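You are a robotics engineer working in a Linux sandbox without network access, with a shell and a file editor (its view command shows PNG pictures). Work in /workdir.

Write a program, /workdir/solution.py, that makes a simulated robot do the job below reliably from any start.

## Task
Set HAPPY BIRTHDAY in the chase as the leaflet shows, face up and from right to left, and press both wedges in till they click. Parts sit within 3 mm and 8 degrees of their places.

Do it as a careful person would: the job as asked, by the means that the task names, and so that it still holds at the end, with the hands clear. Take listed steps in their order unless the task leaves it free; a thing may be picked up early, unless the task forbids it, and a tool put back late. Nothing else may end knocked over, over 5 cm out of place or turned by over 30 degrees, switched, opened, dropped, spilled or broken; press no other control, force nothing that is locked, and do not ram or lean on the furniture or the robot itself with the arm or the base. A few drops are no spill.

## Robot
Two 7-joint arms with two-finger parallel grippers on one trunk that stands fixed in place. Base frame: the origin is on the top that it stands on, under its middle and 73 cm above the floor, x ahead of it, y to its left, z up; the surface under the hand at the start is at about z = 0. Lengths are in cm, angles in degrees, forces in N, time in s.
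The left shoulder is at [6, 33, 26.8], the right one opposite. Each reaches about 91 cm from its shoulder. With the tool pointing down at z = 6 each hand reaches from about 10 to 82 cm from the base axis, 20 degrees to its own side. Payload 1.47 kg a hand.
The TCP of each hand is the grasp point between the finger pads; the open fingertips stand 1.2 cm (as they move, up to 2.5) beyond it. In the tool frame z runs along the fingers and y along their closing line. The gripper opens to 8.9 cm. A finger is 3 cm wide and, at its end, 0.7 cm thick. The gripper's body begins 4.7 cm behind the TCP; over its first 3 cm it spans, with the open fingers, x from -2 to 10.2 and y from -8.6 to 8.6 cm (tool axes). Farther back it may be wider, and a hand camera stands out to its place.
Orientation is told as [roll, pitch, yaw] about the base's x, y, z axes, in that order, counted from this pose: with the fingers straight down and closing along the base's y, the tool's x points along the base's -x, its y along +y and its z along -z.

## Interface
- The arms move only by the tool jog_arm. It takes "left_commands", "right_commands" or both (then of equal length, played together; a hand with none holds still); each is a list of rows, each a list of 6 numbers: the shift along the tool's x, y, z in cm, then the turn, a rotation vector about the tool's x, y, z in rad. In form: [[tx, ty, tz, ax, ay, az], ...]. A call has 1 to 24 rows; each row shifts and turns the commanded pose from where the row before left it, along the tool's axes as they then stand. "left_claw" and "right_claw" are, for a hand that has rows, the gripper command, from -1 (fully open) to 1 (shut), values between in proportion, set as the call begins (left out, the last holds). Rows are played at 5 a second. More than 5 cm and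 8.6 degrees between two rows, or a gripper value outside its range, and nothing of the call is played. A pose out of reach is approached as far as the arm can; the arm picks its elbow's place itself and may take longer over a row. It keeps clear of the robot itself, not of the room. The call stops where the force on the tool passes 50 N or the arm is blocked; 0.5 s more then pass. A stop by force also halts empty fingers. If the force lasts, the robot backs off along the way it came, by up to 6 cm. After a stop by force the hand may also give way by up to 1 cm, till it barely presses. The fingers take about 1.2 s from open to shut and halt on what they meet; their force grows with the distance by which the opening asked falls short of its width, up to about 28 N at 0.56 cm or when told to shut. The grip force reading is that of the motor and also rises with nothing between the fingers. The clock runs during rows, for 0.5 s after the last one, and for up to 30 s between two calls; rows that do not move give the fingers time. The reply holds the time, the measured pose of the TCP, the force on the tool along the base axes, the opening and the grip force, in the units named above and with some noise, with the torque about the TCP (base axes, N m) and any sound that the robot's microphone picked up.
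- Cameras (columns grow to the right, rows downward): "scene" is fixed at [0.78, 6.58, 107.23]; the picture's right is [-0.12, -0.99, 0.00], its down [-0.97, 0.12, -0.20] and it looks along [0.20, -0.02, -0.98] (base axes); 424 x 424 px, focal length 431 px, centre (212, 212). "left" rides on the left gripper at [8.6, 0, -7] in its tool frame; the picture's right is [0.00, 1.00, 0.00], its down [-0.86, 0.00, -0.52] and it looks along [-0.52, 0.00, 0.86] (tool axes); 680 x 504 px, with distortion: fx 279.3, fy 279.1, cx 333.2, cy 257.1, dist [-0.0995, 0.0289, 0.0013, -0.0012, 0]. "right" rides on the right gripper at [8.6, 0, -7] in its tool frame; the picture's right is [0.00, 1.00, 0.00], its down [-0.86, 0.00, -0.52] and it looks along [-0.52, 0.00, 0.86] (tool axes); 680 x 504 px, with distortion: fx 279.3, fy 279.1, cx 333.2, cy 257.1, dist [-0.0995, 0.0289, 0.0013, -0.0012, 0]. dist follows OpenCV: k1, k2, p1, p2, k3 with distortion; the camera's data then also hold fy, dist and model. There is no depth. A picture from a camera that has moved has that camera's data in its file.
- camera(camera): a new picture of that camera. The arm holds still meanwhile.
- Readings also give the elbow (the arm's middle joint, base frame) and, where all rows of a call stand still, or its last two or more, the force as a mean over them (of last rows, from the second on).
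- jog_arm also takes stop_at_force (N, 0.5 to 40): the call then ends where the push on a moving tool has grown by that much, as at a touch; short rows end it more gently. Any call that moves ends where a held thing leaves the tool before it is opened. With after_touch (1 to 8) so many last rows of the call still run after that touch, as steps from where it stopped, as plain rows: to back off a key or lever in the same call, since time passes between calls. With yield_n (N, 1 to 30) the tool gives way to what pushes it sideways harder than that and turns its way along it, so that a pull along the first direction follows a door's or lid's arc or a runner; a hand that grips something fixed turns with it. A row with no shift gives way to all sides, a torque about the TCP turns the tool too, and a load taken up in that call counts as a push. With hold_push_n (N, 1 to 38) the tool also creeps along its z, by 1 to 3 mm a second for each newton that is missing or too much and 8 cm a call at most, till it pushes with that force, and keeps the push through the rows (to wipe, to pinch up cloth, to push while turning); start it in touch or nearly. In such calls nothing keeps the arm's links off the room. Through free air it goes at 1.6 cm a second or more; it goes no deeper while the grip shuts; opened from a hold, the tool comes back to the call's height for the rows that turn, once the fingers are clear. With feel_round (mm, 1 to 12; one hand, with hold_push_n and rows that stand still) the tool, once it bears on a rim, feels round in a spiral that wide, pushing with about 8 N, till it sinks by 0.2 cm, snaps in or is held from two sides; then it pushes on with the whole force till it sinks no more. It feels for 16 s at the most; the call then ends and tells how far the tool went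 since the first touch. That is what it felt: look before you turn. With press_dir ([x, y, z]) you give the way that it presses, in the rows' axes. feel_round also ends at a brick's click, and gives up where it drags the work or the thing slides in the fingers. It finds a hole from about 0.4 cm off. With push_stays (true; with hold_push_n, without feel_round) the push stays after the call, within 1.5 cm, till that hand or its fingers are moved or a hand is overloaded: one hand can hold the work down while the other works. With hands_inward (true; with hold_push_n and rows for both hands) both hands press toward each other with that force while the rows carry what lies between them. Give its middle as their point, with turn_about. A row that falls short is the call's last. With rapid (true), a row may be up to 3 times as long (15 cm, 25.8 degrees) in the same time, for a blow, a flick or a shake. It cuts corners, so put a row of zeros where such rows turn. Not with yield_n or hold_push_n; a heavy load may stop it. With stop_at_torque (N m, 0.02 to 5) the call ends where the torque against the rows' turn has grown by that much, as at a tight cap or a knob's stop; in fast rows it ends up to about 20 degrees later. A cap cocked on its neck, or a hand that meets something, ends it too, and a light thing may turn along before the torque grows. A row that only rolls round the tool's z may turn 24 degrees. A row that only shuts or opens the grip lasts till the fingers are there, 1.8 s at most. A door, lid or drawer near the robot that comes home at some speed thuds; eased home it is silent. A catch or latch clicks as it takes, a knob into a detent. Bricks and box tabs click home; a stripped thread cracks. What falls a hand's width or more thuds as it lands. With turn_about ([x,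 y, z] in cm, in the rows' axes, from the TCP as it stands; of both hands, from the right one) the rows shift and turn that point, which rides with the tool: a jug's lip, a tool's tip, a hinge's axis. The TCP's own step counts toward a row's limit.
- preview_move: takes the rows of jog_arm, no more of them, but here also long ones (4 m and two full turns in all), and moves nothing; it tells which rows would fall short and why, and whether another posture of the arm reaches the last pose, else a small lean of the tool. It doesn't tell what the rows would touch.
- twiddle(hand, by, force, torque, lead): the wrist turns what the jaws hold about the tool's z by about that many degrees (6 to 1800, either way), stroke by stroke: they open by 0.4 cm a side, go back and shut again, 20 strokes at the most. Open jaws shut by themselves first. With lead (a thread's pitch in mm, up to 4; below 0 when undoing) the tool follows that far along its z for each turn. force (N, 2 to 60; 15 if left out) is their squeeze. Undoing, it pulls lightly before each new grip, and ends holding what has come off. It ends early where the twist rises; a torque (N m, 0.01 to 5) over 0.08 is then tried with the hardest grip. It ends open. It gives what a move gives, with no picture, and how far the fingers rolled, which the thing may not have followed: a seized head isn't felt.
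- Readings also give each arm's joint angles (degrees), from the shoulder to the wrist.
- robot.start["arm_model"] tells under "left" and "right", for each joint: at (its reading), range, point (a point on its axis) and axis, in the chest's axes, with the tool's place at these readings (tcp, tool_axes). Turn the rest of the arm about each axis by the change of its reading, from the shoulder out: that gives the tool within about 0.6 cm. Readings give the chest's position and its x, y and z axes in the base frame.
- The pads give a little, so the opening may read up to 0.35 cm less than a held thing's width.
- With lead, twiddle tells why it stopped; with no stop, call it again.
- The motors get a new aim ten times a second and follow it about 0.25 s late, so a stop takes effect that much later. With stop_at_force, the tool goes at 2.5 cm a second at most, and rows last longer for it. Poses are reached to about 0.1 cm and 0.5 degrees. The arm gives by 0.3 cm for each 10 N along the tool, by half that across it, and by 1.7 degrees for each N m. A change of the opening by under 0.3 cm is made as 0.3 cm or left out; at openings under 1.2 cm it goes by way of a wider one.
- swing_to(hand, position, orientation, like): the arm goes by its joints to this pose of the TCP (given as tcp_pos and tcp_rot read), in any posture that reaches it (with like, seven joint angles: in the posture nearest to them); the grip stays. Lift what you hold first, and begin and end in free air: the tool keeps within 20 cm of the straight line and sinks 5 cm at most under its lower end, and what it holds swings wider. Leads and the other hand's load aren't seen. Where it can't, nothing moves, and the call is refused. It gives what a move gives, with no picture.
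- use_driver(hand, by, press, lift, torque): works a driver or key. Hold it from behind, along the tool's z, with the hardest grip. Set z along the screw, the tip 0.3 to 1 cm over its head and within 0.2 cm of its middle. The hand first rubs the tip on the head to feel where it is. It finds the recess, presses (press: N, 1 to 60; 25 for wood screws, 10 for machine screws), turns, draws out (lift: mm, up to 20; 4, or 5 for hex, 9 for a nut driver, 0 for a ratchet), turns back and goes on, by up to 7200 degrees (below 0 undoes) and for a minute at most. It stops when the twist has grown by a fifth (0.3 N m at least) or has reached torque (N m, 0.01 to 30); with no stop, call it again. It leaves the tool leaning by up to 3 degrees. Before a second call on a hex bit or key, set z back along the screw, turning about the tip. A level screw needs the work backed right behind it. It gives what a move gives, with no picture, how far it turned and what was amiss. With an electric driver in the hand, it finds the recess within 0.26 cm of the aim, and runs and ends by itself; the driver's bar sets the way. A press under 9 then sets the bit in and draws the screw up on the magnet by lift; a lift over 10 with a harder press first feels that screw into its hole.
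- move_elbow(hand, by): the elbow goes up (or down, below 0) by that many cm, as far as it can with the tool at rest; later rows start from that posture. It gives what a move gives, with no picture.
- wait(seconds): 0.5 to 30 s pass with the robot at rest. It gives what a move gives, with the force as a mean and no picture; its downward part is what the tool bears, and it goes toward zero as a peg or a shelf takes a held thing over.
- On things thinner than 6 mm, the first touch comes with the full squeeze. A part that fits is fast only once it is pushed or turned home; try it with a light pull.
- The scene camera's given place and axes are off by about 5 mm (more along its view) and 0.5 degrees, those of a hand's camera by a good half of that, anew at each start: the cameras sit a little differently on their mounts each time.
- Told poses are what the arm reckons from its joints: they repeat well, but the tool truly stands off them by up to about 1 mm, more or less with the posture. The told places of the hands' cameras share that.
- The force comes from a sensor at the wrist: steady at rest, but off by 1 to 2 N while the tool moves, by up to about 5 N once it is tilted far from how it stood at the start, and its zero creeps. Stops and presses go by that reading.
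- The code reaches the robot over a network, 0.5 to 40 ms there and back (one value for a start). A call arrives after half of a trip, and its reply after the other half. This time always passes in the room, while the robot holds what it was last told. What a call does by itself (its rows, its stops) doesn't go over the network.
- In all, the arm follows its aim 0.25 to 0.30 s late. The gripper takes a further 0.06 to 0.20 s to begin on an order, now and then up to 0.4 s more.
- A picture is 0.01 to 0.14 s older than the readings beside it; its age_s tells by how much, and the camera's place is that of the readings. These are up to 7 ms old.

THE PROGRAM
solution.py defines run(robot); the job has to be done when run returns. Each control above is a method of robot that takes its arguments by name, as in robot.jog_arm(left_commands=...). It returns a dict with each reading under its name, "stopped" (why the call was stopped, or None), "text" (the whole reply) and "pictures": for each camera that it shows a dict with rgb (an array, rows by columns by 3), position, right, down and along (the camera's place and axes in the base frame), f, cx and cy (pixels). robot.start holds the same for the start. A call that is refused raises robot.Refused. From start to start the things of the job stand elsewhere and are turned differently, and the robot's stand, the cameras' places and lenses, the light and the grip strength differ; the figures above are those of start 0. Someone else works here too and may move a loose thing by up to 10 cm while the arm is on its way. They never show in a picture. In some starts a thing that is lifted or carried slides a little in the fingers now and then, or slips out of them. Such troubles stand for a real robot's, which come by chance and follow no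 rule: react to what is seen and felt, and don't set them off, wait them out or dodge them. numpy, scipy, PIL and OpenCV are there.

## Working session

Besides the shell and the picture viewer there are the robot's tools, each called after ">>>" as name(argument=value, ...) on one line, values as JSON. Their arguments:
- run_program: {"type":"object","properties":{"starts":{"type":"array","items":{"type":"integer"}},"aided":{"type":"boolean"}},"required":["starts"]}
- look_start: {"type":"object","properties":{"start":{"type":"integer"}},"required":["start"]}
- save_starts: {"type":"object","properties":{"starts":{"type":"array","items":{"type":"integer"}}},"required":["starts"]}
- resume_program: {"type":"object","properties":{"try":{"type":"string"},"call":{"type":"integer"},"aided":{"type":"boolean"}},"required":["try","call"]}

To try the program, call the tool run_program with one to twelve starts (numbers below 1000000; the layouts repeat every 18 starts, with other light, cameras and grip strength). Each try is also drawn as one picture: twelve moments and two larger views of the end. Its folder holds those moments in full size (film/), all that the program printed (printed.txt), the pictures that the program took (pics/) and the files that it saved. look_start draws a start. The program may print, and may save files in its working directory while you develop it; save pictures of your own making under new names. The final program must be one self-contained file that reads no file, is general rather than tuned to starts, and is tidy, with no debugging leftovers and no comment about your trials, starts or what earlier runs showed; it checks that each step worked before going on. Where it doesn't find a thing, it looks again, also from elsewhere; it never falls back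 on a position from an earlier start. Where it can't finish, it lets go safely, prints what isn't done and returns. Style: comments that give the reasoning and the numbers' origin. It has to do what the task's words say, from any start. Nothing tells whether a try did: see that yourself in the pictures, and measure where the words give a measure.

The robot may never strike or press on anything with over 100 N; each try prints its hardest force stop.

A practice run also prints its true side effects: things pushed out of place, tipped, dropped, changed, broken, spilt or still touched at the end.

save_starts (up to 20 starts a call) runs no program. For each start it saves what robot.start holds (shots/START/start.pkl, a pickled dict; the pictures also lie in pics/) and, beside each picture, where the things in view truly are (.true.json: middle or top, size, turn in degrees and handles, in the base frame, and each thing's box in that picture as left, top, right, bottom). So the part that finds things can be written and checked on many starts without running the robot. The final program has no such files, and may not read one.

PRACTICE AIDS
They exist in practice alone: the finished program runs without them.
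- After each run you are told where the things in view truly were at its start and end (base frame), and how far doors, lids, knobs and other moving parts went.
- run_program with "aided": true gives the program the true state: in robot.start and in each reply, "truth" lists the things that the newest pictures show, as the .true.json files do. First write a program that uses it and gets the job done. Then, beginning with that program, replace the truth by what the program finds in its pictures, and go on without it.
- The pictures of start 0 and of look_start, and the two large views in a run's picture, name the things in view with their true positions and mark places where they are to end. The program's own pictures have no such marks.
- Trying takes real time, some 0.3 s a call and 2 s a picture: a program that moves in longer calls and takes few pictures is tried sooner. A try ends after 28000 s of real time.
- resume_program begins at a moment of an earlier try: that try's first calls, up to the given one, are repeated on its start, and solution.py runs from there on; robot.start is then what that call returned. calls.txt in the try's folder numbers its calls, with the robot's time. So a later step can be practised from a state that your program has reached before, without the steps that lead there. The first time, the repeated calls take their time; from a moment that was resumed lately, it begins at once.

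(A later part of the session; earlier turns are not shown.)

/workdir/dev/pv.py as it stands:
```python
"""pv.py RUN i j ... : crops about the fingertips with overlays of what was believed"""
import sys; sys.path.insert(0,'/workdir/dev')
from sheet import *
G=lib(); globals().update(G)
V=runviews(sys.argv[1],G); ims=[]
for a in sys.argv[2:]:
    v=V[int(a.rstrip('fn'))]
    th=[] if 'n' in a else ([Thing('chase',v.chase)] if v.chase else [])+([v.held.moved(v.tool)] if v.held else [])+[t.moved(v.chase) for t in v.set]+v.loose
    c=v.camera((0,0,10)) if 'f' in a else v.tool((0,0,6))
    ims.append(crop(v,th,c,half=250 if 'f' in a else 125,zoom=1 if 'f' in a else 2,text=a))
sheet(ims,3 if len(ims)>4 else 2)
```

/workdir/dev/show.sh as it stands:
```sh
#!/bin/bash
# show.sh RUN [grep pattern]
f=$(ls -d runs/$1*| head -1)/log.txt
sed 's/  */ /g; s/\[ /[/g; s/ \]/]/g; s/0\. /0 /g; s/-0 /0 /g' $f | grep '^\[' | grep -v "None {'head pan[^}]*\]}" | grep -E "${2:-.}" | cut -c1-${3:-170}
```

View /workdir/runs/026_start29/film.png

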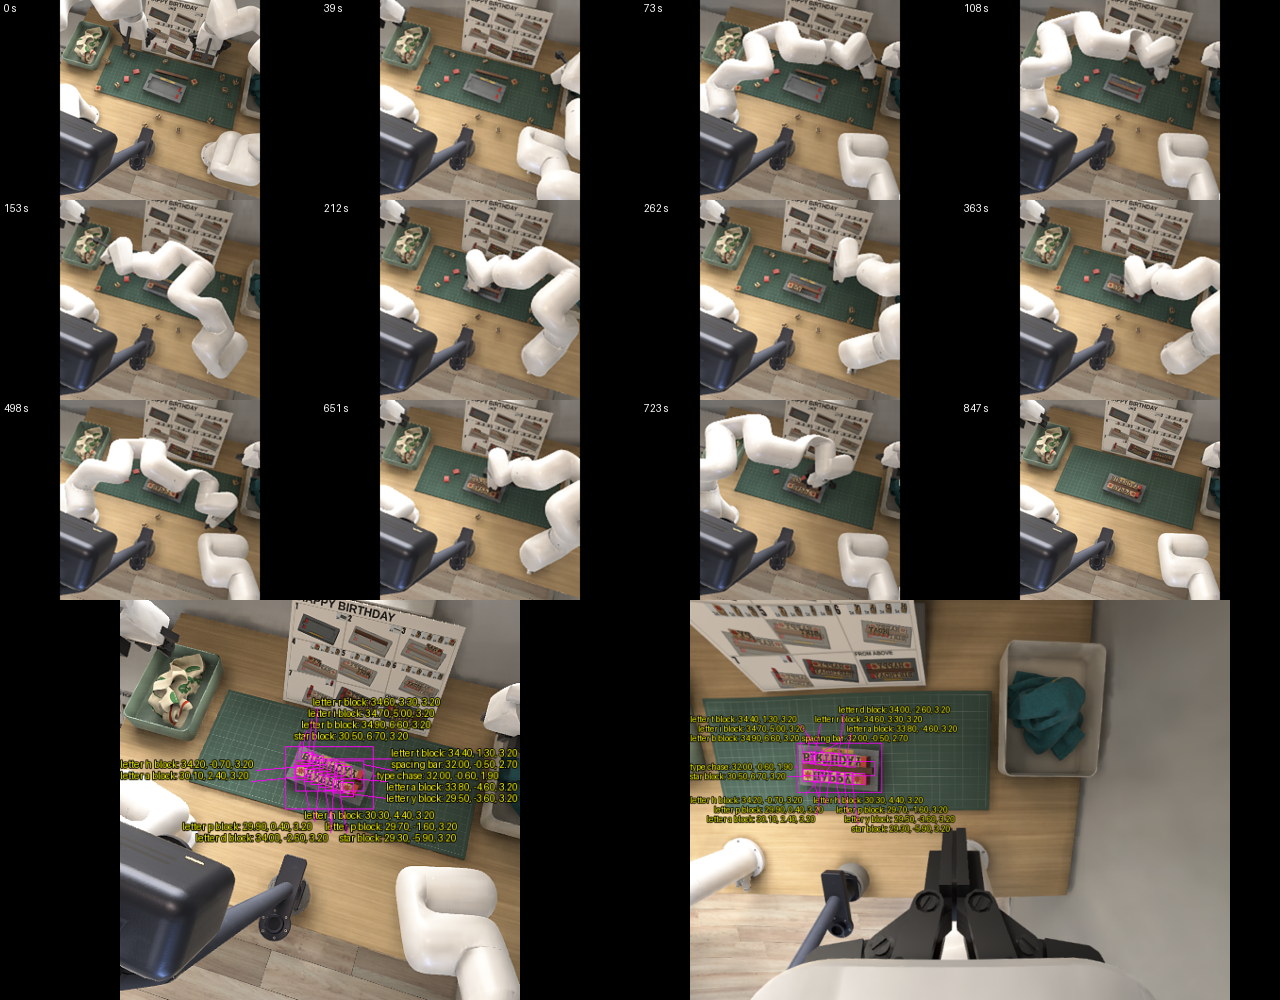

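```bash
cd /workdir && cp -r parts tmp/parts_026 && for n in 21 27 28 29 30 32; do echo == $n; dev/show.sh 026_start$n '!|TROUBLE|DROP|looking|make room|no look|astray|False|felt' 150 | grep -v 'gripped False\|feel\|pick.*True.*False' | head -24; done; ls runs/026_start29 runs/026_start29/film
```

```text
== 21
[64 p23 122s] felt [0 0 -0.05]
[67 p24 125s] sits bar 0.75 False [-0.05 0.04 -0.01 0.14 -0.13 -0.05]
[513 p87 820s] sits wedge 0.73 False [0.21 -0.02 0 -0.22 0.17 0.22]
[520 p88 830s] ! jog_arm None {'heard': 'snap'}
[569 p98 916s] sits wedge 0.76 False [0.21 0 0.01 -0.02 -0.13 0.14]
[578 p99 930s] ! jog_arm None {'heard': 'snap'}
[581 p100 935s] sits bar 0.8 False [-0.01 0.09 0.01 -0.07 -0.47 -0.08]
[581 p100 935s] sits wedge 0.74 False [-0.04 0 0 0.09 -0.14 0.27]
[581 p100 935s] sits wedge 0.59 False [-0.01 -0.03 0 -0.2 -0.44 -0.83]
== 27
[56 p20 87s] sits bar 0.79 False [0.02 0.01 -0.02 -0.04 0.27 0.09]
[75 p22 113s] ! other posture [63. 36. 2. 87. -1. 57. 70.] [62. 43. 4. 76. -3. 61. 10.]
[75 p22 113s] ! swing_to stopped (left hand): the held thing left the tool; the commanded pose is now the measured one {}
[75 p22 115s] TROUBLE the star slipped out of the fingers
[75 p22 115s] DROPPED [33.77 -25.59 7.49] [13.57 4.2 5.49]
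[87 p28 130s] astray merit 0.29 [-7.6 -2.4 0.9]
[87 p28 130s] astray None
[275 p56 413s] looking for star ['wedge', 'wedge', 'R', 'H', 'B', 'D', 'T', 'I', 'Y', 'A'] [array([34.57, -28.39, 2.])]
[342 p69 514s] pick B left False 0.82 [0 0 0 0 0 0.] [31.88 21.54 1.97] True 0.3
[563 p103 841s] sits wedge 0.75 False [0.28 -0.09 0.01 -0.16 -0.39 0.41]
[571 p104 853s] ! jog_arm None {'heard': 'snap'}
[606 p112 916s] sits wedge 0.81 False [0.21 0.03 0.01 0.2 -0.05 1.05]
[616 p113 932s] ! jog_arm None {'heard': 'snap'}
[619 p114 936s] sits bar 0.59 False [-0.02 0.08 0.01 -0.06 -0.54 -0.5]
[619 p114 936s] sits wedge 0.74 False [-0.06 0.01 0 0.06 -0.11 0.05]
[619 p114 936s] sits wedge 0.64 False [-0.01 -0.05 0 -0.49 -0.47 -0.98]
== 28
[54 p19 82s] ! jog_arm stopped in row 1 (left hand): it sank and bears again, or is held from two sides; the commanded pose is now the measured one {}
[54 p19 85s] felt [-0.14 -0.06 -0.15]
[57 p20 88s] sits bar 0.84 False [-0.03 -0.01 -0.01 0.06 0.07 0.24]
[83 p24 129s] pick H right False 0.79 [0 0 0 0 0 0.] [48.37 -37.24 1.97] True 0.0
[372 p65 543s] looking for H ['wedge', 'wedge', 'A', 'D', 'Y'] []
[528 p95 789s] sits wedge 0.74 False [0.26 -0.03 0.02 -0.15 -0.15 1.15]
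[537 p96 804s] ! jog_arm None {'heard': 'snap'}
[571 p104 868s] sits wedge 0.7 False [0.28 0.03 0.01 0.21 -0.07 -0.06]
[582 p105 885s] ! jog_arm None {'heard': 'snap'}
[585 p106 889s] sits bar 0.59 False [-0.01 0.06 0 -0.13 -0.26 -0.64]
[585 p106 889s] sits wedge 0.76 False [-0.05 0 0 0.06 -0.14 0.73]
[585 p106 889s] sits wedge 0.63 False [-0.04 -0.07 0 -0.63 -0.13 -1.28]
== 29
[61 p22 96s] sits bar 0.69 False [0.04 0 -0.02 0.11 -0.06 0.13]
[95 p27 144s] pick H right False 0.82 [0 0 0 0 0 0.] [31.93 -35.39 1.97] True 0.9
[356 p61 520s] looking for H ['wedge', 'wedge', 'D', 'Y', 'A'] [array([19.29, -12.7 , 1.1]), array([19.29, -17.5 , 1.1]), array([28.38, -27.19, 2.]), 
[507 p87 741s] sits wedge 0.76 False [0.29 -0.02 0.01 -0.16 -0.07 0.5]
[517 p88 758s] ! jog_arm None {'heard': 'snap'}
[554 p96 826s] sits wedge 0.78 False [0.26 0.03 0 0.13 -0.15 -0.35]
[563 p97 840s] ! jog_arm None {'heard': 'snap'}
[566 p98 844s] sits bar 0.58 False [0.04 0.04 0.01 0.6 0.13 -0.01]
[566 p98 844s] sits wedge 0.62 False [-0.07 0.01 0 0.38 0.04 -0.22]
[566 p98 844s] sits wedge 0.85 False [-0.02 0 0 -0.05 0.1 -1.42]
== 30
[50 p19 78s] ! jog_arm stopped in row 4 (left hand): the held thing left the tool; the commanded pose is now the measured one {}
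[50 p19 79s] TROUBLE the bar slipped out of the fingers
[50 p19 79s] DROPPED [47.93 -19.79 6.68] [7.68 18.36 4.68]
[67 p22 101s] ! jog_arm stopped in row 1 (left hand): it sank and bears again, or is held from two sides; the commanded pose is now the measured one {
[67 p22 107s] felt [0.11 -0.12 -0.16]
[70 p23 109s] sits bar 0.84 False [0.04 -0.04 -0.01 0.01 0.05 0.01]
[466 p86 715s] sits wedge 0.77 False [0.37 -0.11 0 -0.22 -0.37 1.81]
[474 p87 727s] ! jog_arm None {'heard': 'snap'}
[509 p95 783s] sits wedge 0.66 False [0.14 0 0.02 0.12 -0.17 0.6]
[518 p96 796s] ! jog_arm None {'heard': 'snap'}
[521 p97 801s] sits bar 0.56 False [-0.01 -0.05 0.01 -0.37 -0.13 -0.17]
[521 p97 801s] sits wedge 0.74 False [-0.03 -0.02 0 0.14 -0.19 1.14]
[521 p97 801s] sits wedge 0.6 False [0 -0.08 0 -0.4 -0.29 -0.48]
== 32
[70 p25 118s] ! jog_arm stopped in row 1 (right hand): it sank and bears again, or is held from two sides; the commanded pose is now the measured one 
[70 p25 121s] felt [0.05 -0.01 0.]
[73 p26 123s] sits bar 0.83 False [0 -0.04 -0.01 0.01 -0.23 0.04]
[545 p95 840s] sits wedge 0.78 False [0.34 -0.02 0 -0.13 -0.36 -0.46]
[554 p96 855s] ! jog_arm None {'heard': 'snap'}
[604 p106 948s] sits wedge 0.77 False [0.08 0.08 0.02 -0.03 -0.05 0.96]
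[615 p107 963s] ! jog_arm None {'heard': 'snap'}
[618 p108 967s] sits bar 0.55 False [-0.02 0.06 0.02 0.27 -0.41 0.36]
[618 p108 967s] sits wedge 0.78 False [-0.03 -0.02 0 0 -0.19 -1.37]
[618 p108 967s] sits wedge 0.68 False [-0.06 -0.06 0 -0.61 -0.08 -0.81]
runs/026_start29:
calls.txt
film
film.png
log.txt
pics
pics.pkl
printed.txt
solution.py

runs/026_start29/film:
00_0s.png
01_39s.png
02_73s.png
03_108s.png
04_153s.png
05_212s.png
06_262s.png
07_363s.png
08_498s.png
09_651s.png
10_723s.png
11_847s.png
```

```bash
cd /workdir; ls tmp/*leaf* pics 2>/dev/null | head; ls runs | head -20; python3 - <<'E'
from PIL import Image
im=Image.open('start0/pics/000_right.png'); print(im.size)
import glob
print(glob.glob('runs/00*/*.png')[:30])
E
```

```text
tmp/leaf.png

pics:
002_start1
003_start0
004_start0
005_start0
006_start18
007_start0
008_start13
008_start2
009_start10
009_start12
009_start14
009_start17
009_start3
009_start4
009_start5
009_start6
009_start7
009_start8
009_start9
010_start0
(680, 504)
['runs/009_start3/film.png', 'runs/008_start13/film.png', 'runs/009_start9/film.png', 'runs/009_start8/film.png', 'runs/003_start0/film.png', 'runs/009_start7/film.png', 'runs/009_start5/film.png', 'runs/006_start18/film.png', 'runs/009_start17/film.png', 'runs/007_start0/film.png', 'runs/008_start2/film.png', 'runs/004_start0/film.png', 'runs/009_start4/film.png', 'runs/009_start10/film.png', 'runs/009_start6/film.png', 'runs/009_start14/film.png', 'runs/005_start0/film.png', 'runs/009_start12/film.png']
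```

View /workdir/tmp/leaf.png

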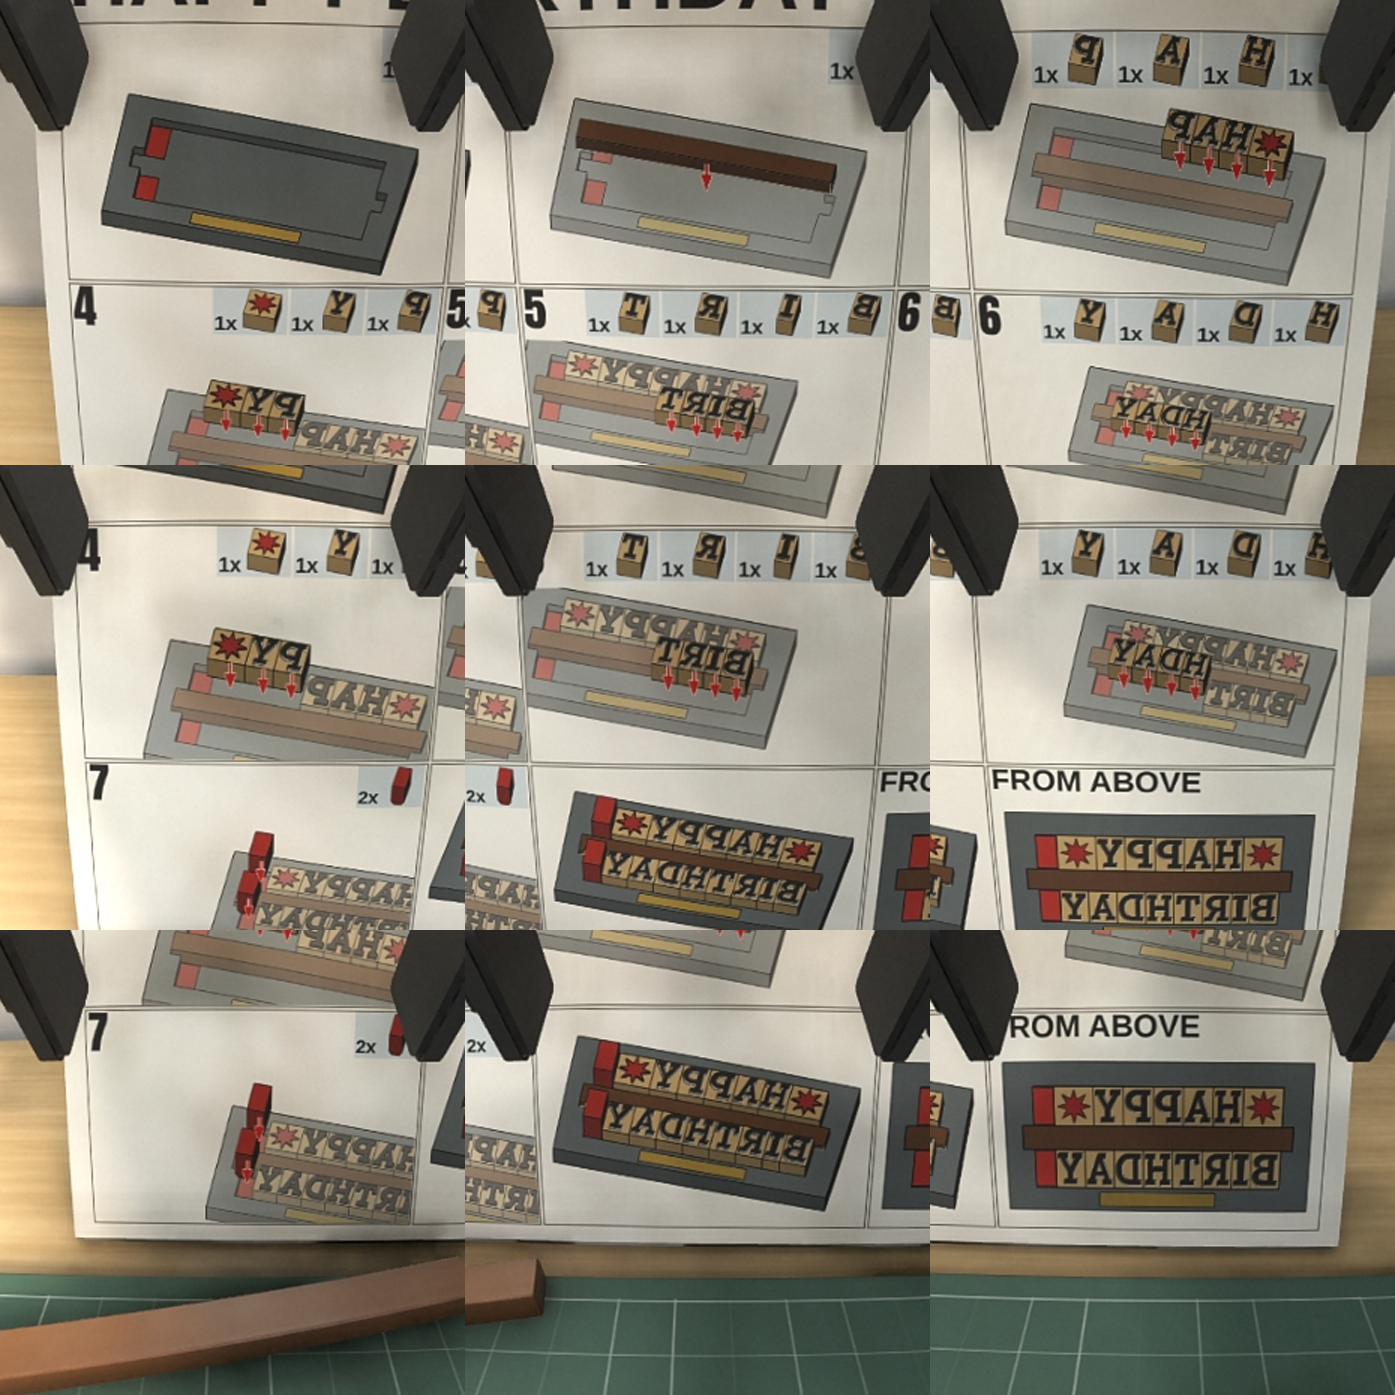

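>>> run_program(starts=[31,33,34,35,40,42])

```text
start 31: the program ran to its end; ended at 1128 s after 692 calls; force stops 0; side effects: none; picture: runs/027_start31/film.png
truly, at the start (base frame, cm): type chase middle [29.5, -22.0, 1.9], turned -90.0 degrees; spacing bar middle [43.8, -22.5, 1.6], turned 60.0 degrees; star block middle [42.2, -40.5, 2.1], turned 13.0 degrees; letter h block middle [44.0, 12.3, 2.1], turned 51.0 degrees; letter a block middle [17.7, -21.6, 1.3], turned -114.0 degrees; letter p block middle [36.8, 11.7, 2.1], turned 0.0 degrees; letter p block middle [44.7, -47.1, 2.1], turned 172.0 degrees; letter y block middle [20.2, 16.5, 1.2], turned -115.0 degrees; star block middle [11.2, 15.3, 1.2], turned 5.0 degrees; letter b block middle [47.1, 3.3, 2.1], turned 73.0 degrees; letter i block middle [36.4, -36.3, 2.1], turned -27.0 degrees; letter t block middle [26.0, -48.5, 2.1], turned -96.0 degrees; letter h block middle [38.7, -51.0, 2.1], turned -18.0 degrees; letter d block middle [45.3, -57.6, 2.1], turned -140.0 degrees; letter a block middle [37.5, -45.2, 2.1], turned -142.0 degrees; letter y block middle [7.6, -15.3, 1.2], turned -157.0 degrees
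truly, at the end (base frame, cm): type chase middle [29.5, -22.0, 1.9], turned -90.0 degrees; spacing bar middle [29.5, -22.1, 2.7], turned -90.0 degrees; star block middle [31.7, -29.1, 3.2], turned 90.0 degrees; letter h block middle [27.3, -22.1, 3.2], turned -90.0 degrees; letter a block middle [27.3, -18.1, 3.2], turned -90.0 degrees; letter p block middle [31.7, -20.8, 3.2], turned -90.0 degrees; letter p block middle [31.7, -22.8, 3.2], turned -90.0 degrees; letter y block middle [31.7, -18.8, 3.2], turned -90.0 degrees; star block middle [31.7, -16.4, 3.2], turned 90.0 degrees; letter b block middle [27.3, -29.4, 3.2], turned -90.0 degrees; letter i block middle [27.3, -27.8, 3.2], turned -90.0 degrees; letter r block middle [27.3, -26.1, 3.2], turned -90.0 degrees; letter t block middle [27.3, -24.1, 3.2], turned -90.0 degrees; letter h block middle [31.7, -26.8, 3.2], turned 90.0 degrees; letter d block middle [27.3, -20.1, 3.2], turned -90.0 degrees; letter a block middle [31.7, -24.8, 3.2], turned -90.0 degrees
HAPPY BIRTHDAY is set and both wedges have clicked.

start 33: the program ran to its end; ended at 848 s after 552 calls; force stops 0; side effects: none; picture: runs/027_start33/film.png
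truly, at the start (base frame, cm): type chase middle [29.5, 3.0, 1.9], turned -90.0 degrees; spacing bar middle [41.6, -1.5, 1.6], turned -62.0 degrees; star block middle [40.9, -18.8, 2.1], turned -89.0 degrees; letter h block middle [38.3, 26.6, 2.1], turned 167.0 degrees; letter a block middle [20.8, 9.9, 2.1], turned -68.0 degrees; letter p block middle [45.8, 28.4, 2.1], turned -82.0 degrees; letter p block middle [29.6, -30.1, 2.1], turned -65.0 degrees; star block middle [21.5, 32.3, 2.1], turned -169.0 degrees; letter b block middle [42.6, 34.0, 2.1], turned 4.0 degrees; letter i block middle [49.6, 9.5, 2.1], turned -169.0 degrees; letter r block middle [20.6, -18.1, 2.1], turned -150.0 degrees; letter t block middle [14.9, -12.1, 1.2], turned 107.0 degrees; letter h block middle [33.6, -22.1, 2.1], turned -86.0 degrees; letter d block middle [37.4, -28.7, 2.1], turned -132.0 degrees; letter a block middle [44.0, -31.4, 2.1], turned -108.0 degrees; letter y block middle [31.5, 25.9, 2.1], turned -96.0 degrees
truly, at the end (base frame, cm): type chase middle [29.5, 3.0, 1.9], turned -90.0 degrees; spacing bar middle [29.5, 2.9, 2.7], turned 90.0 degrees; star block middle [31.7, -4.1, 3.2], turned -90.0 degrees; letter h block middle [27.3, 2.9, 3.2], turned 90.0 degrees; letter a block middle [27.3, 6.9, 3.2], turned -90.0 degrees; letter p block middle [31.7, 2.2, 3.2], turned -90.0 degrees; letter p block middle [31.7, 4.2, 3.2], turned -90.0 degrees; letter y block middle [27.4, 8.9, 3.2], turned -90.0 degrees; star block middle [31.7, 8.5, 3.2], turned -90.0 degrees; letter b block middle [27.3, -4.4, 3.2], turned -90.0 degrees; letter i block middle [27.3, -2.8, 3.2], turned -90.0 degrees; letter r block middle [27.3, -1.1, 3.2], turned -90.0 degrees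; letter t block middle [27.3, 0.9, 3.2], turned -90.0 degrees; letter h block middle [31.7, -1.8, 3.2], turned 90.0 degrees; letter d block middle [27.3, 4.9, 3.2], turned -90.0 degrees; letter a block middle [31.7, 0.2, 3.2], turned -90.0 degrees
Trying again: the B has turned in the fingers
HAPPY BIRTHDAY is set and both wedges have clicked.

start 34: the program ran to its end; ended at 961 s after 627 calls; force stops 0; side effects: none; picture: runs/027_start34/film.png
truly, at the start (base frame, cm): type chase middle [24.5, 3.0, 1.9], turned -90.0 degrees; spacing bar middle [36.0, 3.0, 1.6], turned -90.0 degrees; star block middle [41.5, 1.6, 2.1], turned -61.0 degrees; letter h block middle [29.0, 29.9, 2.1], turned -137.0 degrees; letter a block middle [11.3, 12.9, 1.2], turned -81.0 degrees; letter p block middle [33.4, 34.3, 2.1], turned 31.0 degrees; letter p block middle [38.0, -32.5, 2.1], turned 175.0 degrees; star block middle [16.6, 26.4, 2.1], turned -155.0 degrees; letter b block middle [43.6, 27.9, 2.1], turned 84.0 degrees; letter i block middle [30.1, -18.8, 2.1], turned -105.0 degrees; letter r block middle [19.0, -23.3, 2.1], turned -44.0 degrees; letter t block middle [7.9, -20.2, 1.2], turned -110.0 degrees; letter h block middle [26.7, -32.7, 2.1], turned 85.0 degrees; letter d block middle [27.9, -28.0, 2.1], turned -158.0 degrees; letter a block middle [38.5, -26.9, 2.1], turned 155.0 degrees; letter y block middle [23.4, 19.2, 2.1], turned 89.0 degrees
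truly, at the end (base frame, cm): type chase middle [24.5, 3.0, 1.9], turned -90.0 degrees; spacing bar middle [24.6, 2.9, 2.7], turned 90.0 degrees; star block middle [26.7, -4.1, 3.2], turned 90.0 degrees; letter h block middle [26.7, -1.8, 3.2], turned -90.0 degrees; letter a block middle [22.3, 6.9, 3.2], turned -90.0 degrees; letter p block middle [26.7, 2.2, 3.2], turned -90.0 degrees; letter p block middle [26.7, 4.2, 3.2], turned -90.0 degrees; letter y block middle [22.4, 8.9, 3.2], turned -90.0 degrees; star block middle [26.7, 8.5, 3.2], turned -90.0 degrees; letter b block middle [22.4, -4.4, 3.2], turned -90.0 degrees; letter i block middle [22.4, -2.8, 3.2], turned -90.0 degrees; letter r block middle [22.3, -1.1, 3.2], turned -90.0 degrees; letter t block middle [22.4, 0.9, 3.2], turned -90.0 degrees; letter h block middle [22.3, 2.9, 3.2], turned 90.0 degrees; letter d block middle [22.3, 4.9, 3.2], turned -90.0 degrees; letter a block middle [26.7, 0.2, 3.2], turned -90.0 degrees
Trying again: the right arm finds no clear way
Trying again: the right arm finds no clear way
HAPPY BIRTHDAY is set and both wedges have clicked.

start 35: the program ran to its end; ended at 931 s after 614 calls; force stops 0; side effects: none; picture: runs/027_start35/film.png
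truly, at the start (base frame, cm): type chase middle [29.8, 5.8, 1.9], turned 72.0 degrees; spacing bar middle [41.0, 8.0, 1.6], turned -90.0 degrees; star block middle [45.4, -2.3, 2.1], turned 34.0 degrees; letter h block middle [48.0, 31.4, 2.1], turned 149.0 degrees; letter a block middle [5.8, 17.0, 1.2], turned -45.0 degrees; letter p block middle [40.5, 36.2, 2.1], turned 7.0 degrees; letter p block middle [47.3, -27.2, 2.1], turned -79.0 degrees; letter y block middle [18.3, 32.9, 1.3], turned 112.0 degrees; star block middle [25.5, 28.3, 2.1], turned 52.0 degrees; letter b block middle [31.4, 41.6, 2.1], turned -159.0 degrees; letter i block middle [40.0, -10.8, 2.1], turned -172.0 degrees; letter r block middle [13.7, -15.0, 1.2], turned 51.0 degrees; letter t block middle [25.0, -18.9, 2.1], turned -12.0 degrees; letter h block middle [31.3, -25.3, 2.1], turned 89.0 degrees; letter d block middle [37.8, -19.3, 2.1], turned 163.0 degrees; letter a block middle [40.1, -24.9, 2.1], turned -135.0 degrees
truly, at the end (base frame, cm): type chase middle [29.8, 5.8, 1.9], turned 72.0 degrees; spacing bar middle [29.8, 5.9, 2.7], turned -108.0 degrees; star block middle [29.9, 13.3, 3.2], turned -108.0 degrees; letter h block middle [31.9, 5.3, 3.2], turned -108.0 degrees; letter a block middle [30.7, 1.5, 3.2], turned 72.0 degrees; letter p block middle [28.0, 7.2, 3.2], turned 72.0 degrees; letter p block middle [27.4, 5.3, 3.2], turned 72.0 degrees; letter y block middle [30.1, -0.4, 3.2], turned 72.0 degrees; star block middle [26.1, 1.2, 3.2], turned 72.0 degrees; letter b block middle [34.1, 12.3, 3.2], turned 72.0 degrees; letter i block middle [33.6, 10.7, 3.2], turned 72.0 degrees; letter r block middle [33.1, 9.1, 3.2], turned 72.0 degrees; letter t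 block middle [32.5, 7.2, 3.2], turned 72.0 degrees; letter h block middle [29.2, 11.0, 3.2], turned 72.0 degrees; letter d block middle [31.3, 3.4, 3.2], turned 72.0 degrees; letter a block middle [28.6, 9.1, 3.2], turned 72.0 degrees
HAPPY BIRTHDAY is set and both wedges have clicked.

start 40: the program ran to its end; ended at 981 s after 550 calls; force stops 0; side effects: none; picture: runs/027_start40/film.png
truly, at the start (base frame, cm): type chase middle [29.5, -2.0, 1.9], turned -90.0 degrees; spacing bar middle [44.3, -1.3, 1.6], turned 89.0 degrees; star block middle [40.5, -16.4, 2.1], turned 17.0 degrees; letter h block middle [47.2, 34.7, 2.1], turned -177.0 degrees; letter a block middle [18.8, -2.2, 1.6], turned -52.0 degrees; letter p block middle [42.3, 32.4, 2.1], turned -174.0 degrees; letter p block middle [48.3, -32.3, 2.1], turned 80.0 degrees; letter y block middle [10.7, 23.6, 1.2], turned 177.0 degrees; star block middle [25.0, 32.4, 2.1], turned -93.0 degrees; letter b block middle [48.4, 26.0, 2.1], turned 37.0 degrees; letter i block middle [45.5, -24.1, 2.1], turned -54.0 degrees; letter r block middle [15.7, -22.8, 1.2], turned -96.0 degrees; letter t block middle [26.6, -28.1, 2.1], turned 33.0 degrees; letter h block middle [31.4, -35.3, 2.1], turned -101.0 degrees; letter d block middle [43.7, -30.6, 2.1], turned 128.0 degrees; letter a block middle [33.5, -26.1, 2.1], turned 56.0 degrees
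truly, at the end (base frame, cm): type chase middle [29.5, -2.0, 1.9], turned -90.0 degrees; spacing bar middle [29.4, -2.0, 2.7], turned -90.0 degrees; star block middle [31.6, -9.1, 3.2], turned -90.0 degrees; letter h block middle [47.2, 34.7, 2.1], turned -177.0 degrees; letter a block middle [18.8, -2.2, 1.6], turned -52.0 degrees; letter p block middle [31.6, -0.3, 3.2], turned -89.0 degrees; letter p block middle [31.6, -2.3, 3.2], turned -89.0 degrees; letter y block middle [10.7, 23.6, 1.2], turned 177.0 degrees; star block middle [31.6, 4.7, 3.2], turned -90.0 degrees; letter b block middle [48.4, 26.0, 2.1], turned 37.0 degrees; letter i block middle [45.5, -24.1, 2.1], turned -54.0 degrees; letter r block middle [15.7, -22.8, 1.2], turned -96.0 degrees; letter t block middle [26.6, -28.1, 2.1], turned 33.0 degrees; letter h block middle [31.6, -6.8, 3.2], turned -90.0 degrees; letter d block middle [43.7, -30.6, 2.1], turned 128.0 degrees; letter a block middle [31.6, -4.7, 3.2], turned -90.0 degrees
Trying again: neither hand can take the wide block
Trying again: neither hand can take the wide block
Trying again: neither hand can take the wide block
Trying again: neither hand can take the wide block
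Trying again: neither hand can take the wide block
Trying again: neither hand can take the wide block
Trying again: neither hand can take the wide block
Trying again: neither hand can take the wide block
Trying again: neither hand can take the wide block
Trying again: neither hand can take the wide block
Trying again: neither hand can take the wide block
Trying again: neither hand can take the wide block
Trying again: neither hand can take the wide block
Trying again: neither hand can take the wide block
Trying again: neither hand can take the wide block
Trying again: neither hand can take the wide block
Trying again: neither hand can take the wide block
Trying again: neither hand can take the wide block
Trying again: neither hand can take the wide block
Trying again: neither hand can take the wide block
Trying again: neither hand can take the wide block
Trying again: neither hand can take the wide block
Trying again: neither hand can take the wide block
Trying again: neither hand can take the wide block
Trying again: neither hand can take the wide block
Trying again: neither hand can take the wide block
Not done: P, P, Y, star, B, I, R, T, H, D, A, Y, wedge, wedge.

start 42: the program ran to its end; ended at 1011 s after 620 calls; force stops 0; side effects: none; picture: runs/027_start42/film.png
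truly, at the start (base frame, cm): type chase middle [24.5, -17.0, 1.9], turned -90.0 degrees; spacing bar middle [42.1, 2.2, 1.6], turned -106.0 degrees; star block middle [40.9, -27.3, 2.1], turned -52.0 degrees; letter h block middle [34.1, 8.4, 2.1], turned -113.0 degrees; letter a block middle [12.5, -12.5, 1.0], turned -168.0 degrees; letter p block middle [26.7, 17.4, 2.1], turned 148.0 degrees; letter p block middle [43.6, -41.8, 2.1], turned -163.0 degrees; letter y block middle [15.9, 5.3, 2.1], turned 77.0 degrees; star block middle [8.4, 12.2, 1.2], turned -153.0 degrees; letter b block middle [43.2, 19.9, 2.1], turned 150.0 degrees; letter i block middle [43.8, -19.7, 2.1], turned -69.0 degrees; letter t block middle [3.3, -20.4, 1.2], turned -145.0 degrees; letter h block middle [38.5, -51.9, 2.1], turned -6.0 degrees; letter d block middle [31.6, -53.0, 2.1], turned -73.0 degrees; letter a block middle [33.4, -44.8, 2.1], turned 117.0 degrees; letter y block middle [10.0, -9.4, 1.2], turned 137.0 degrees
truly, at the end (base frame, cm): type chase middle [24.5, -17.0, 1.9], turned -90.0 degrees; spacing bar middle [24.5, -17.0, 2.7], turned 90.0 degrees; star block middle [26.7, -24.1, 3.2], turned -90.0 degrees; letter h block middle [26.7, -21.7, 3.2], turned -90.0 degrees; letter a block middle [12.5, -12.5, 1.0], turned -168.0 degrees; letter p block middle [26.7, -15.7, 3.2], turned -90.0 degrees; letter p block middle [26.7, -17.7, 3.2], turned -90.0 degrees; letter y block middle [26.7, -13.7, 3.2], turned -90.0 degrees; star block middle [26.6, -11.4, 3.2], turned 90.0 degrees; letter b block middle [22.4, -24.4, 3.2], turned -90.0 degrees; letter i block middle [22.4, -22.7, 3.2], turned -89.0 degrees; letter t block middle [3.3, -20.4, 1.2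], turned -145.0 degrees; letter h block middle [38.5, -51.9, 2.1], turned -6.0 degrees; letter d block middle [31.6, -53.0, 2.1], turned -73.0 degrees; letter a block middle [26.7, -19.7, 3.2], turned -90.0 degrees; letter y block middle [10.0, -9.4, 1.2], turned 137.0 degrees
Trying again: neither hand can take the R
Trying again: neither hand can take the R
Trying again: neither hand can take the R
Trying again: neither hand can take the R
Trying again: neither hand can take the R
Trying again: neither hand can take the R
Trying again: neither hand can take the R
Trying again: neither hand can take the R
Trying again: neither hand can take the R
Trying again: neither hand can take the R
Trying again: neither hand can take the R
Trying again: neither hand can take the R
Trying again: neither hand can take the R
Trying again: neither hand can take the R
Trying again: neither hand can take the R
Trying again: neither hand can take the R
Trying again: neither hand can take the R
Trying again: neither hand can take the R
Trying again: neither hand can take the R
Trying again: neither hand can take the R
Trying again: neither hand can take the R
Trying again: neither hand can take the R
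Trying again: neither hand can take the R
Trying again: neither hand can take the R
Trying again: neither hand can take the R
Trying again: neither hand can take the R
Not done: R, T, H, D, A, Y, wedge, wedge.
```

```bash
cd /workdir; dev/show.sh 027_start40 '.' 170 | awk '/pick P/{f=1} f' | head -50
```

```text
[145 p36 232s] pick P right True 0.84 [-0.06 -0.12 0 0 0 1.32] [48.45 -32.2 1.97] True 0.2
[149 p36 237s] gripped False 2.6 2.6
[155 p37 246s] held 0.6 0.6 [-0.06 -0.05 0.05 0 0.51 0.]
[155 p37 246s] chase 0.75 [-0.02 0 0.01 0.02 0.04 0.15]
[157 p37 250s] feel [-0.73 0.35 0.53] True [-0.74 0.38 0.99] F [0.4 0.1 1.1]
[159 p37 253s] feel [-0.73 -0.35 1.1] False [-0.73 -0.24 1.22] F [0.13 3.8 1.3]
[160 p37 255s] feel [-0.73 -0.3 0.45] False [-0.69 -0.18 0.52] F [0.22 3. 2.]
[161 p37 258s] feel [0.3 -0.3 0.45] True [-0.08 -0.23 0.57] F [-0.17 3.8 -0.3]
[164 p38 260s] chase 0.78 [0.01 -0.01 0 0.01 0.03 -0.03]
[164 p38 260s] sits P 0.7 0.8 [0.02 -0.06 0 -0.02 -0.03 -0.4]
[168 p39 271s] pick P left True 0.82 [-0.08 0.1 0 0 0 0.09] [42.3 32.39 1.97] False 0.3
[172 p39 275s] gripped False 2.0 2.0
[178 p40 284s] held 0.56 0.56 [-0.01 -0.03 0.02 0.37 0.02 0.01]
[179 p40 288s] put [0.01 -0.03 -0.01 -0.03 0.12 -0.09]
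[184 p41 297s] pick P left True 0.82 [0.02 -0.05 0 0 0 -0.03] [43.03 -1.82 1.97] True 0.0
[188 p41 301s] gripped False 2.6 2.6
[194 p42 311s] held 0.24 0.69 [0.06 0 -0.53 0 1.13 0.]
[194 p42 311s] chase 0.74 [0.01 0.02 0 -0.01 -0.03 -0.14]
[196 p42 315s] feel [-0.7 0.35 0.05] True [-0.62 0.4 0.74] F [0 -0.3 0.5]
[198 p42 319s] feel [-0.7 -0.35 1.1] True [-0.63 -0.16 1.13] F [0.1 1.3 0.]
[199 p42 321s] feel [-0.7 -0.11 0.11] False [-0.63 -0.14 0.12] F [0 0.5 -0.1]
[200 p42 324s] feel [0.3 -0.11 0.11] True [0.07 -0.1 0.04] F [-1.9 -0.29 -0.4]
[203 p43 326s] chase 0.73 [0.01 0.01 0.02 -0.01 -0.02 -0.01]
[203 p43 326s] sits P 0.75 0.85 [0 -0.04 0 -0.06 -0.68 0.72]
[206 p44 330s] pick Y left True 0.84 [0.09 0.03 0 0 0 0.8] [17. 7.61 1.07] True 0.1
[210 p44 334s] gripped False 2.6 2.6
[214 p45 340s] held 0.56 0.56 [-0.02 -0.01 0.01 0.01 0.32 0.]
[214 p45 340s] chase 0.82 [0.03 0.02 0 0 0.03 0.04]
[216 p45 344s] feel [-0.7 0.35 0.4] True [-0.63 0.29 0.9] F [-0.2 -0.3 0.4]
[218 p45 348s] feel [-0.7 -0.35 1.1] True [-0.67 -0.18 1.14] F [0 0.8 -0.3]
[219 p45 349s] feel [-0.7 -0.13 0.4] False [-0.64 -0.16 0.4] F [0.1 0 -0.3]
[220 p45 353s] feel [0.3 -0.13 0.4] True [0.07 -0.16 0.33] F [-2. -0.09 -0.2]
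[223 p46 355s] chase 0.81 [0 0.02 0.01 0 0.05 0.]
[223 p46 355s] sits Y 0.65 0.82 [-0.07 -0.07 -0.01 0.05 -0.27 -0.4]
[229 p47 367s] pick star right True 0.82 [-0.02 0.12 0 0 0 0.79] [24.94 32.43 1.98] True 0.8
[233 p47 371s] gripped False 2.64 2.6
[238 p48 377s] pick star right True 0.86 [0.06 0.04 0 0 0 0.28] [24.98 32.37 1.97] True 0.5
[242 p48 381s] gripped False 2.6 2.6
[248 p49 387s] held 0.68 0.68 [0.07 0.05 0.06 -0.02 0.22 0.02]
[248 p49 387s] chase 0.72 [-0.04 0 -0.01 0 -0.03 0.16]
[250 p49 391s] feel [-0.74 0.35 0.5] True [-0.72 0.37 0.95] F [0.9 0.29 1.4]
[252 p49 394s] feel [-0.74 -0.35 1.1] False [-0.74 -0.17 1.19] F [0.73 3.6 1.6]
[253 p49 396s] feel [-0.74 -0.3 0.44] False [-0.82 -0.14 0.62] F [0.93 3.79 2.1]
[254 p49 399s] feel [0.3 -0.3 0.44] False [0.16 -0.13 0.52] F [-1.38 3.31 0.6]
[257 p50 401s] chase 0.74 [-0.04 -0.02 -0.01 -0.01 -0.01 0.03]
[257 p50 401s] sits star 0.4 0.46 [-0.78 -0.01 0 -0.16 -0.08 -0.15]
[259 p51 404s] sits star 0.41 0.06 [0.11 0.04 0 0.03 -0.05 -0.49]
[269 p56 414s] astray merit 3.79 [-5.8 2.7 0.9]
[269 p56 414s] astray (np.float64(0.82), array([-6.66, 2.19, 0.96]), array([0.05, -0.82, 90.33]))
[269 p56 414s] make room wide block [31.68 4.78 2.96] []
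```

```bash
cd /workdir && dev/show.sh 027_start42 'pick|make room|examined|TROUBLE|looking|put' 200 | tail -85 | head -16;  dev/show.sh 027_start33 '.' 170 | grep -B6 -A12 TROUBLE
```

```text
[382 p82 592s] examined [8.3 -44.07 1.1] 3 [('R', 0.69), ('R', 0.25), ('wedge', 0.0), ('narrow block', 0.47)]
[385 p83 602s] pick R right True 0.75 [-0.1 -0.08 0 0 0 -0.56] [6.51 -41.52 1.07] False 5.7
[385 p83 602s] make room R [6.51 -41.52 1.07] [array([3.2 , -44.82, 1.1])]
[392 p86 614s] examined [3.4 -41.02 1.1] 2 [('P', 0.4), ('P', 0.42), ('wedge', 0.0), ('narrow block', 0.45)]
[399 p89 629s] examined [2.6 -43.42 1.1] 3 [('I', 0.0), ('A', 0.33), ('wedge', 0.0), ('narrow block', 0.33)]
[405 p92 642s] examined [1.8 -48.22 1.1] 3 [('I', 0.0), ('star', 0.16), ('wedge', 0.0), ('narrow block', 0.05)]
[407 p93 646s] examined [-0.8 -41.02 1.1] 1 [('A', 0.47), ('I', 0.0), ('wedge', 0.0), ('narrow block', 0.44)]
[407 p93 646s] make room R [6.54 -41.36 1.07] []
[414 p96 658s] examined [6.54 -41.36 1.07] 3 [('R', 0.72), ('R', 0.72), ('R', 0.72), ('wedge', 0.0), ('block', 0.52)]
[414 p96 658s] TROUBLE neither hand can take the R
[414 p96 658s] make room R [6.55 -41.41 1.07] []
[422 p99 672s] examined [6.55 -41.41 1.07] 3 [('R', 0.72), ('R', 0.72), ('R', 0.72), ('wedge', 0.0), ('block', 0.53)]
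[422 p99 672s] TROUBLE neither hand can take the R
[422 p99 672s] make room R [6.56 -41.43 1.07] []
[430 p102 686s] examined [6.56 -41.43 1.07] 3 [('R', 0.72), ('R', 0.72), ('R', 0.72), ('wedge', 0.0), ('block', 0.55)]
[430 p102 686s] TROUBLE neither hand can take the R
[211 p42 315s] chase 0.74 [-0.01 0.02 0 -0.02 0.01 0.01]
[211 p42 315s] sits star 0.78 0.93 [0.01 -0.04 0 -0.02 -0.72 -0.76]
[215 p43 321s] pick B left True 0.82 [0 0.04 0 0 0 0.37] [42.61 33.87 1.97] True 0.3
[219 p43 327s] gripped False 2.61 2.6
[226 p44 334s] held 0.4 0.4 [-0.04 0.07 0.03 0.01 0.4 -0.]
[226 p44 334s] chase 0.66 [0.07 -0.13 -0.01 -0.01 0.05 -0.46]
[226 p44 334s] TROUBLE the B has turned in the fingers
[229 p45 339s] held 0.53 0.53 [0 -0.01 0 0.01 0.19 0.]
[230 p45 342s] put [0.1 -0.02 0.02 0.01 -0.11 0.2]
[235 p46 350s] pick B left True 0.82 [0.05 -0.13 0 0 0 -0.37] [41.65 -0.35 1.97] True 0.0
[239 p46 355s] gripped False 2.61 2.6
[245 p47 364s] held 0.61 0.61 [0.01 -0.04 0.01 0.01 -0.44 -0.01]
[245 p47 364s] chase 0.69 [0.05 -0.04 0.02 0.01 -0.02 -0.13]
[247 p47 368s] feel [-0.7 -0.35 0.43] True [-0.68 -0.36 0.89] F [0.9 -0.4 0.3]
[249 p47 372s] feel [-0.7 0.35 1.1] True [-0.72 0.08 1.09] F [0.71 -1.3 -0.3]
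[250 p47 374s] feel [-0.7 0.03 0.43] False [-0.68 0.07 0.42] F [0.8 -0.6 0.1]
[251 p47 377s] feel [0.3 0.03 0.43] True [-0.04 0.03 0.4] F [0.5 0 -0.2]
[254 p48 379s] chase 0.72 [0.11 0.02 0.03 0.01 -0.02 0.03]
[254 p48 379s] sits B 0.74 0.84 [-0.19 0.03 0 0.14 -0.62 -1.]
```

```bash
cd /workdir && python3 dev/pv.py 027_start40 48 49n 49 50n 50 55n
```

```text
(no output)
```

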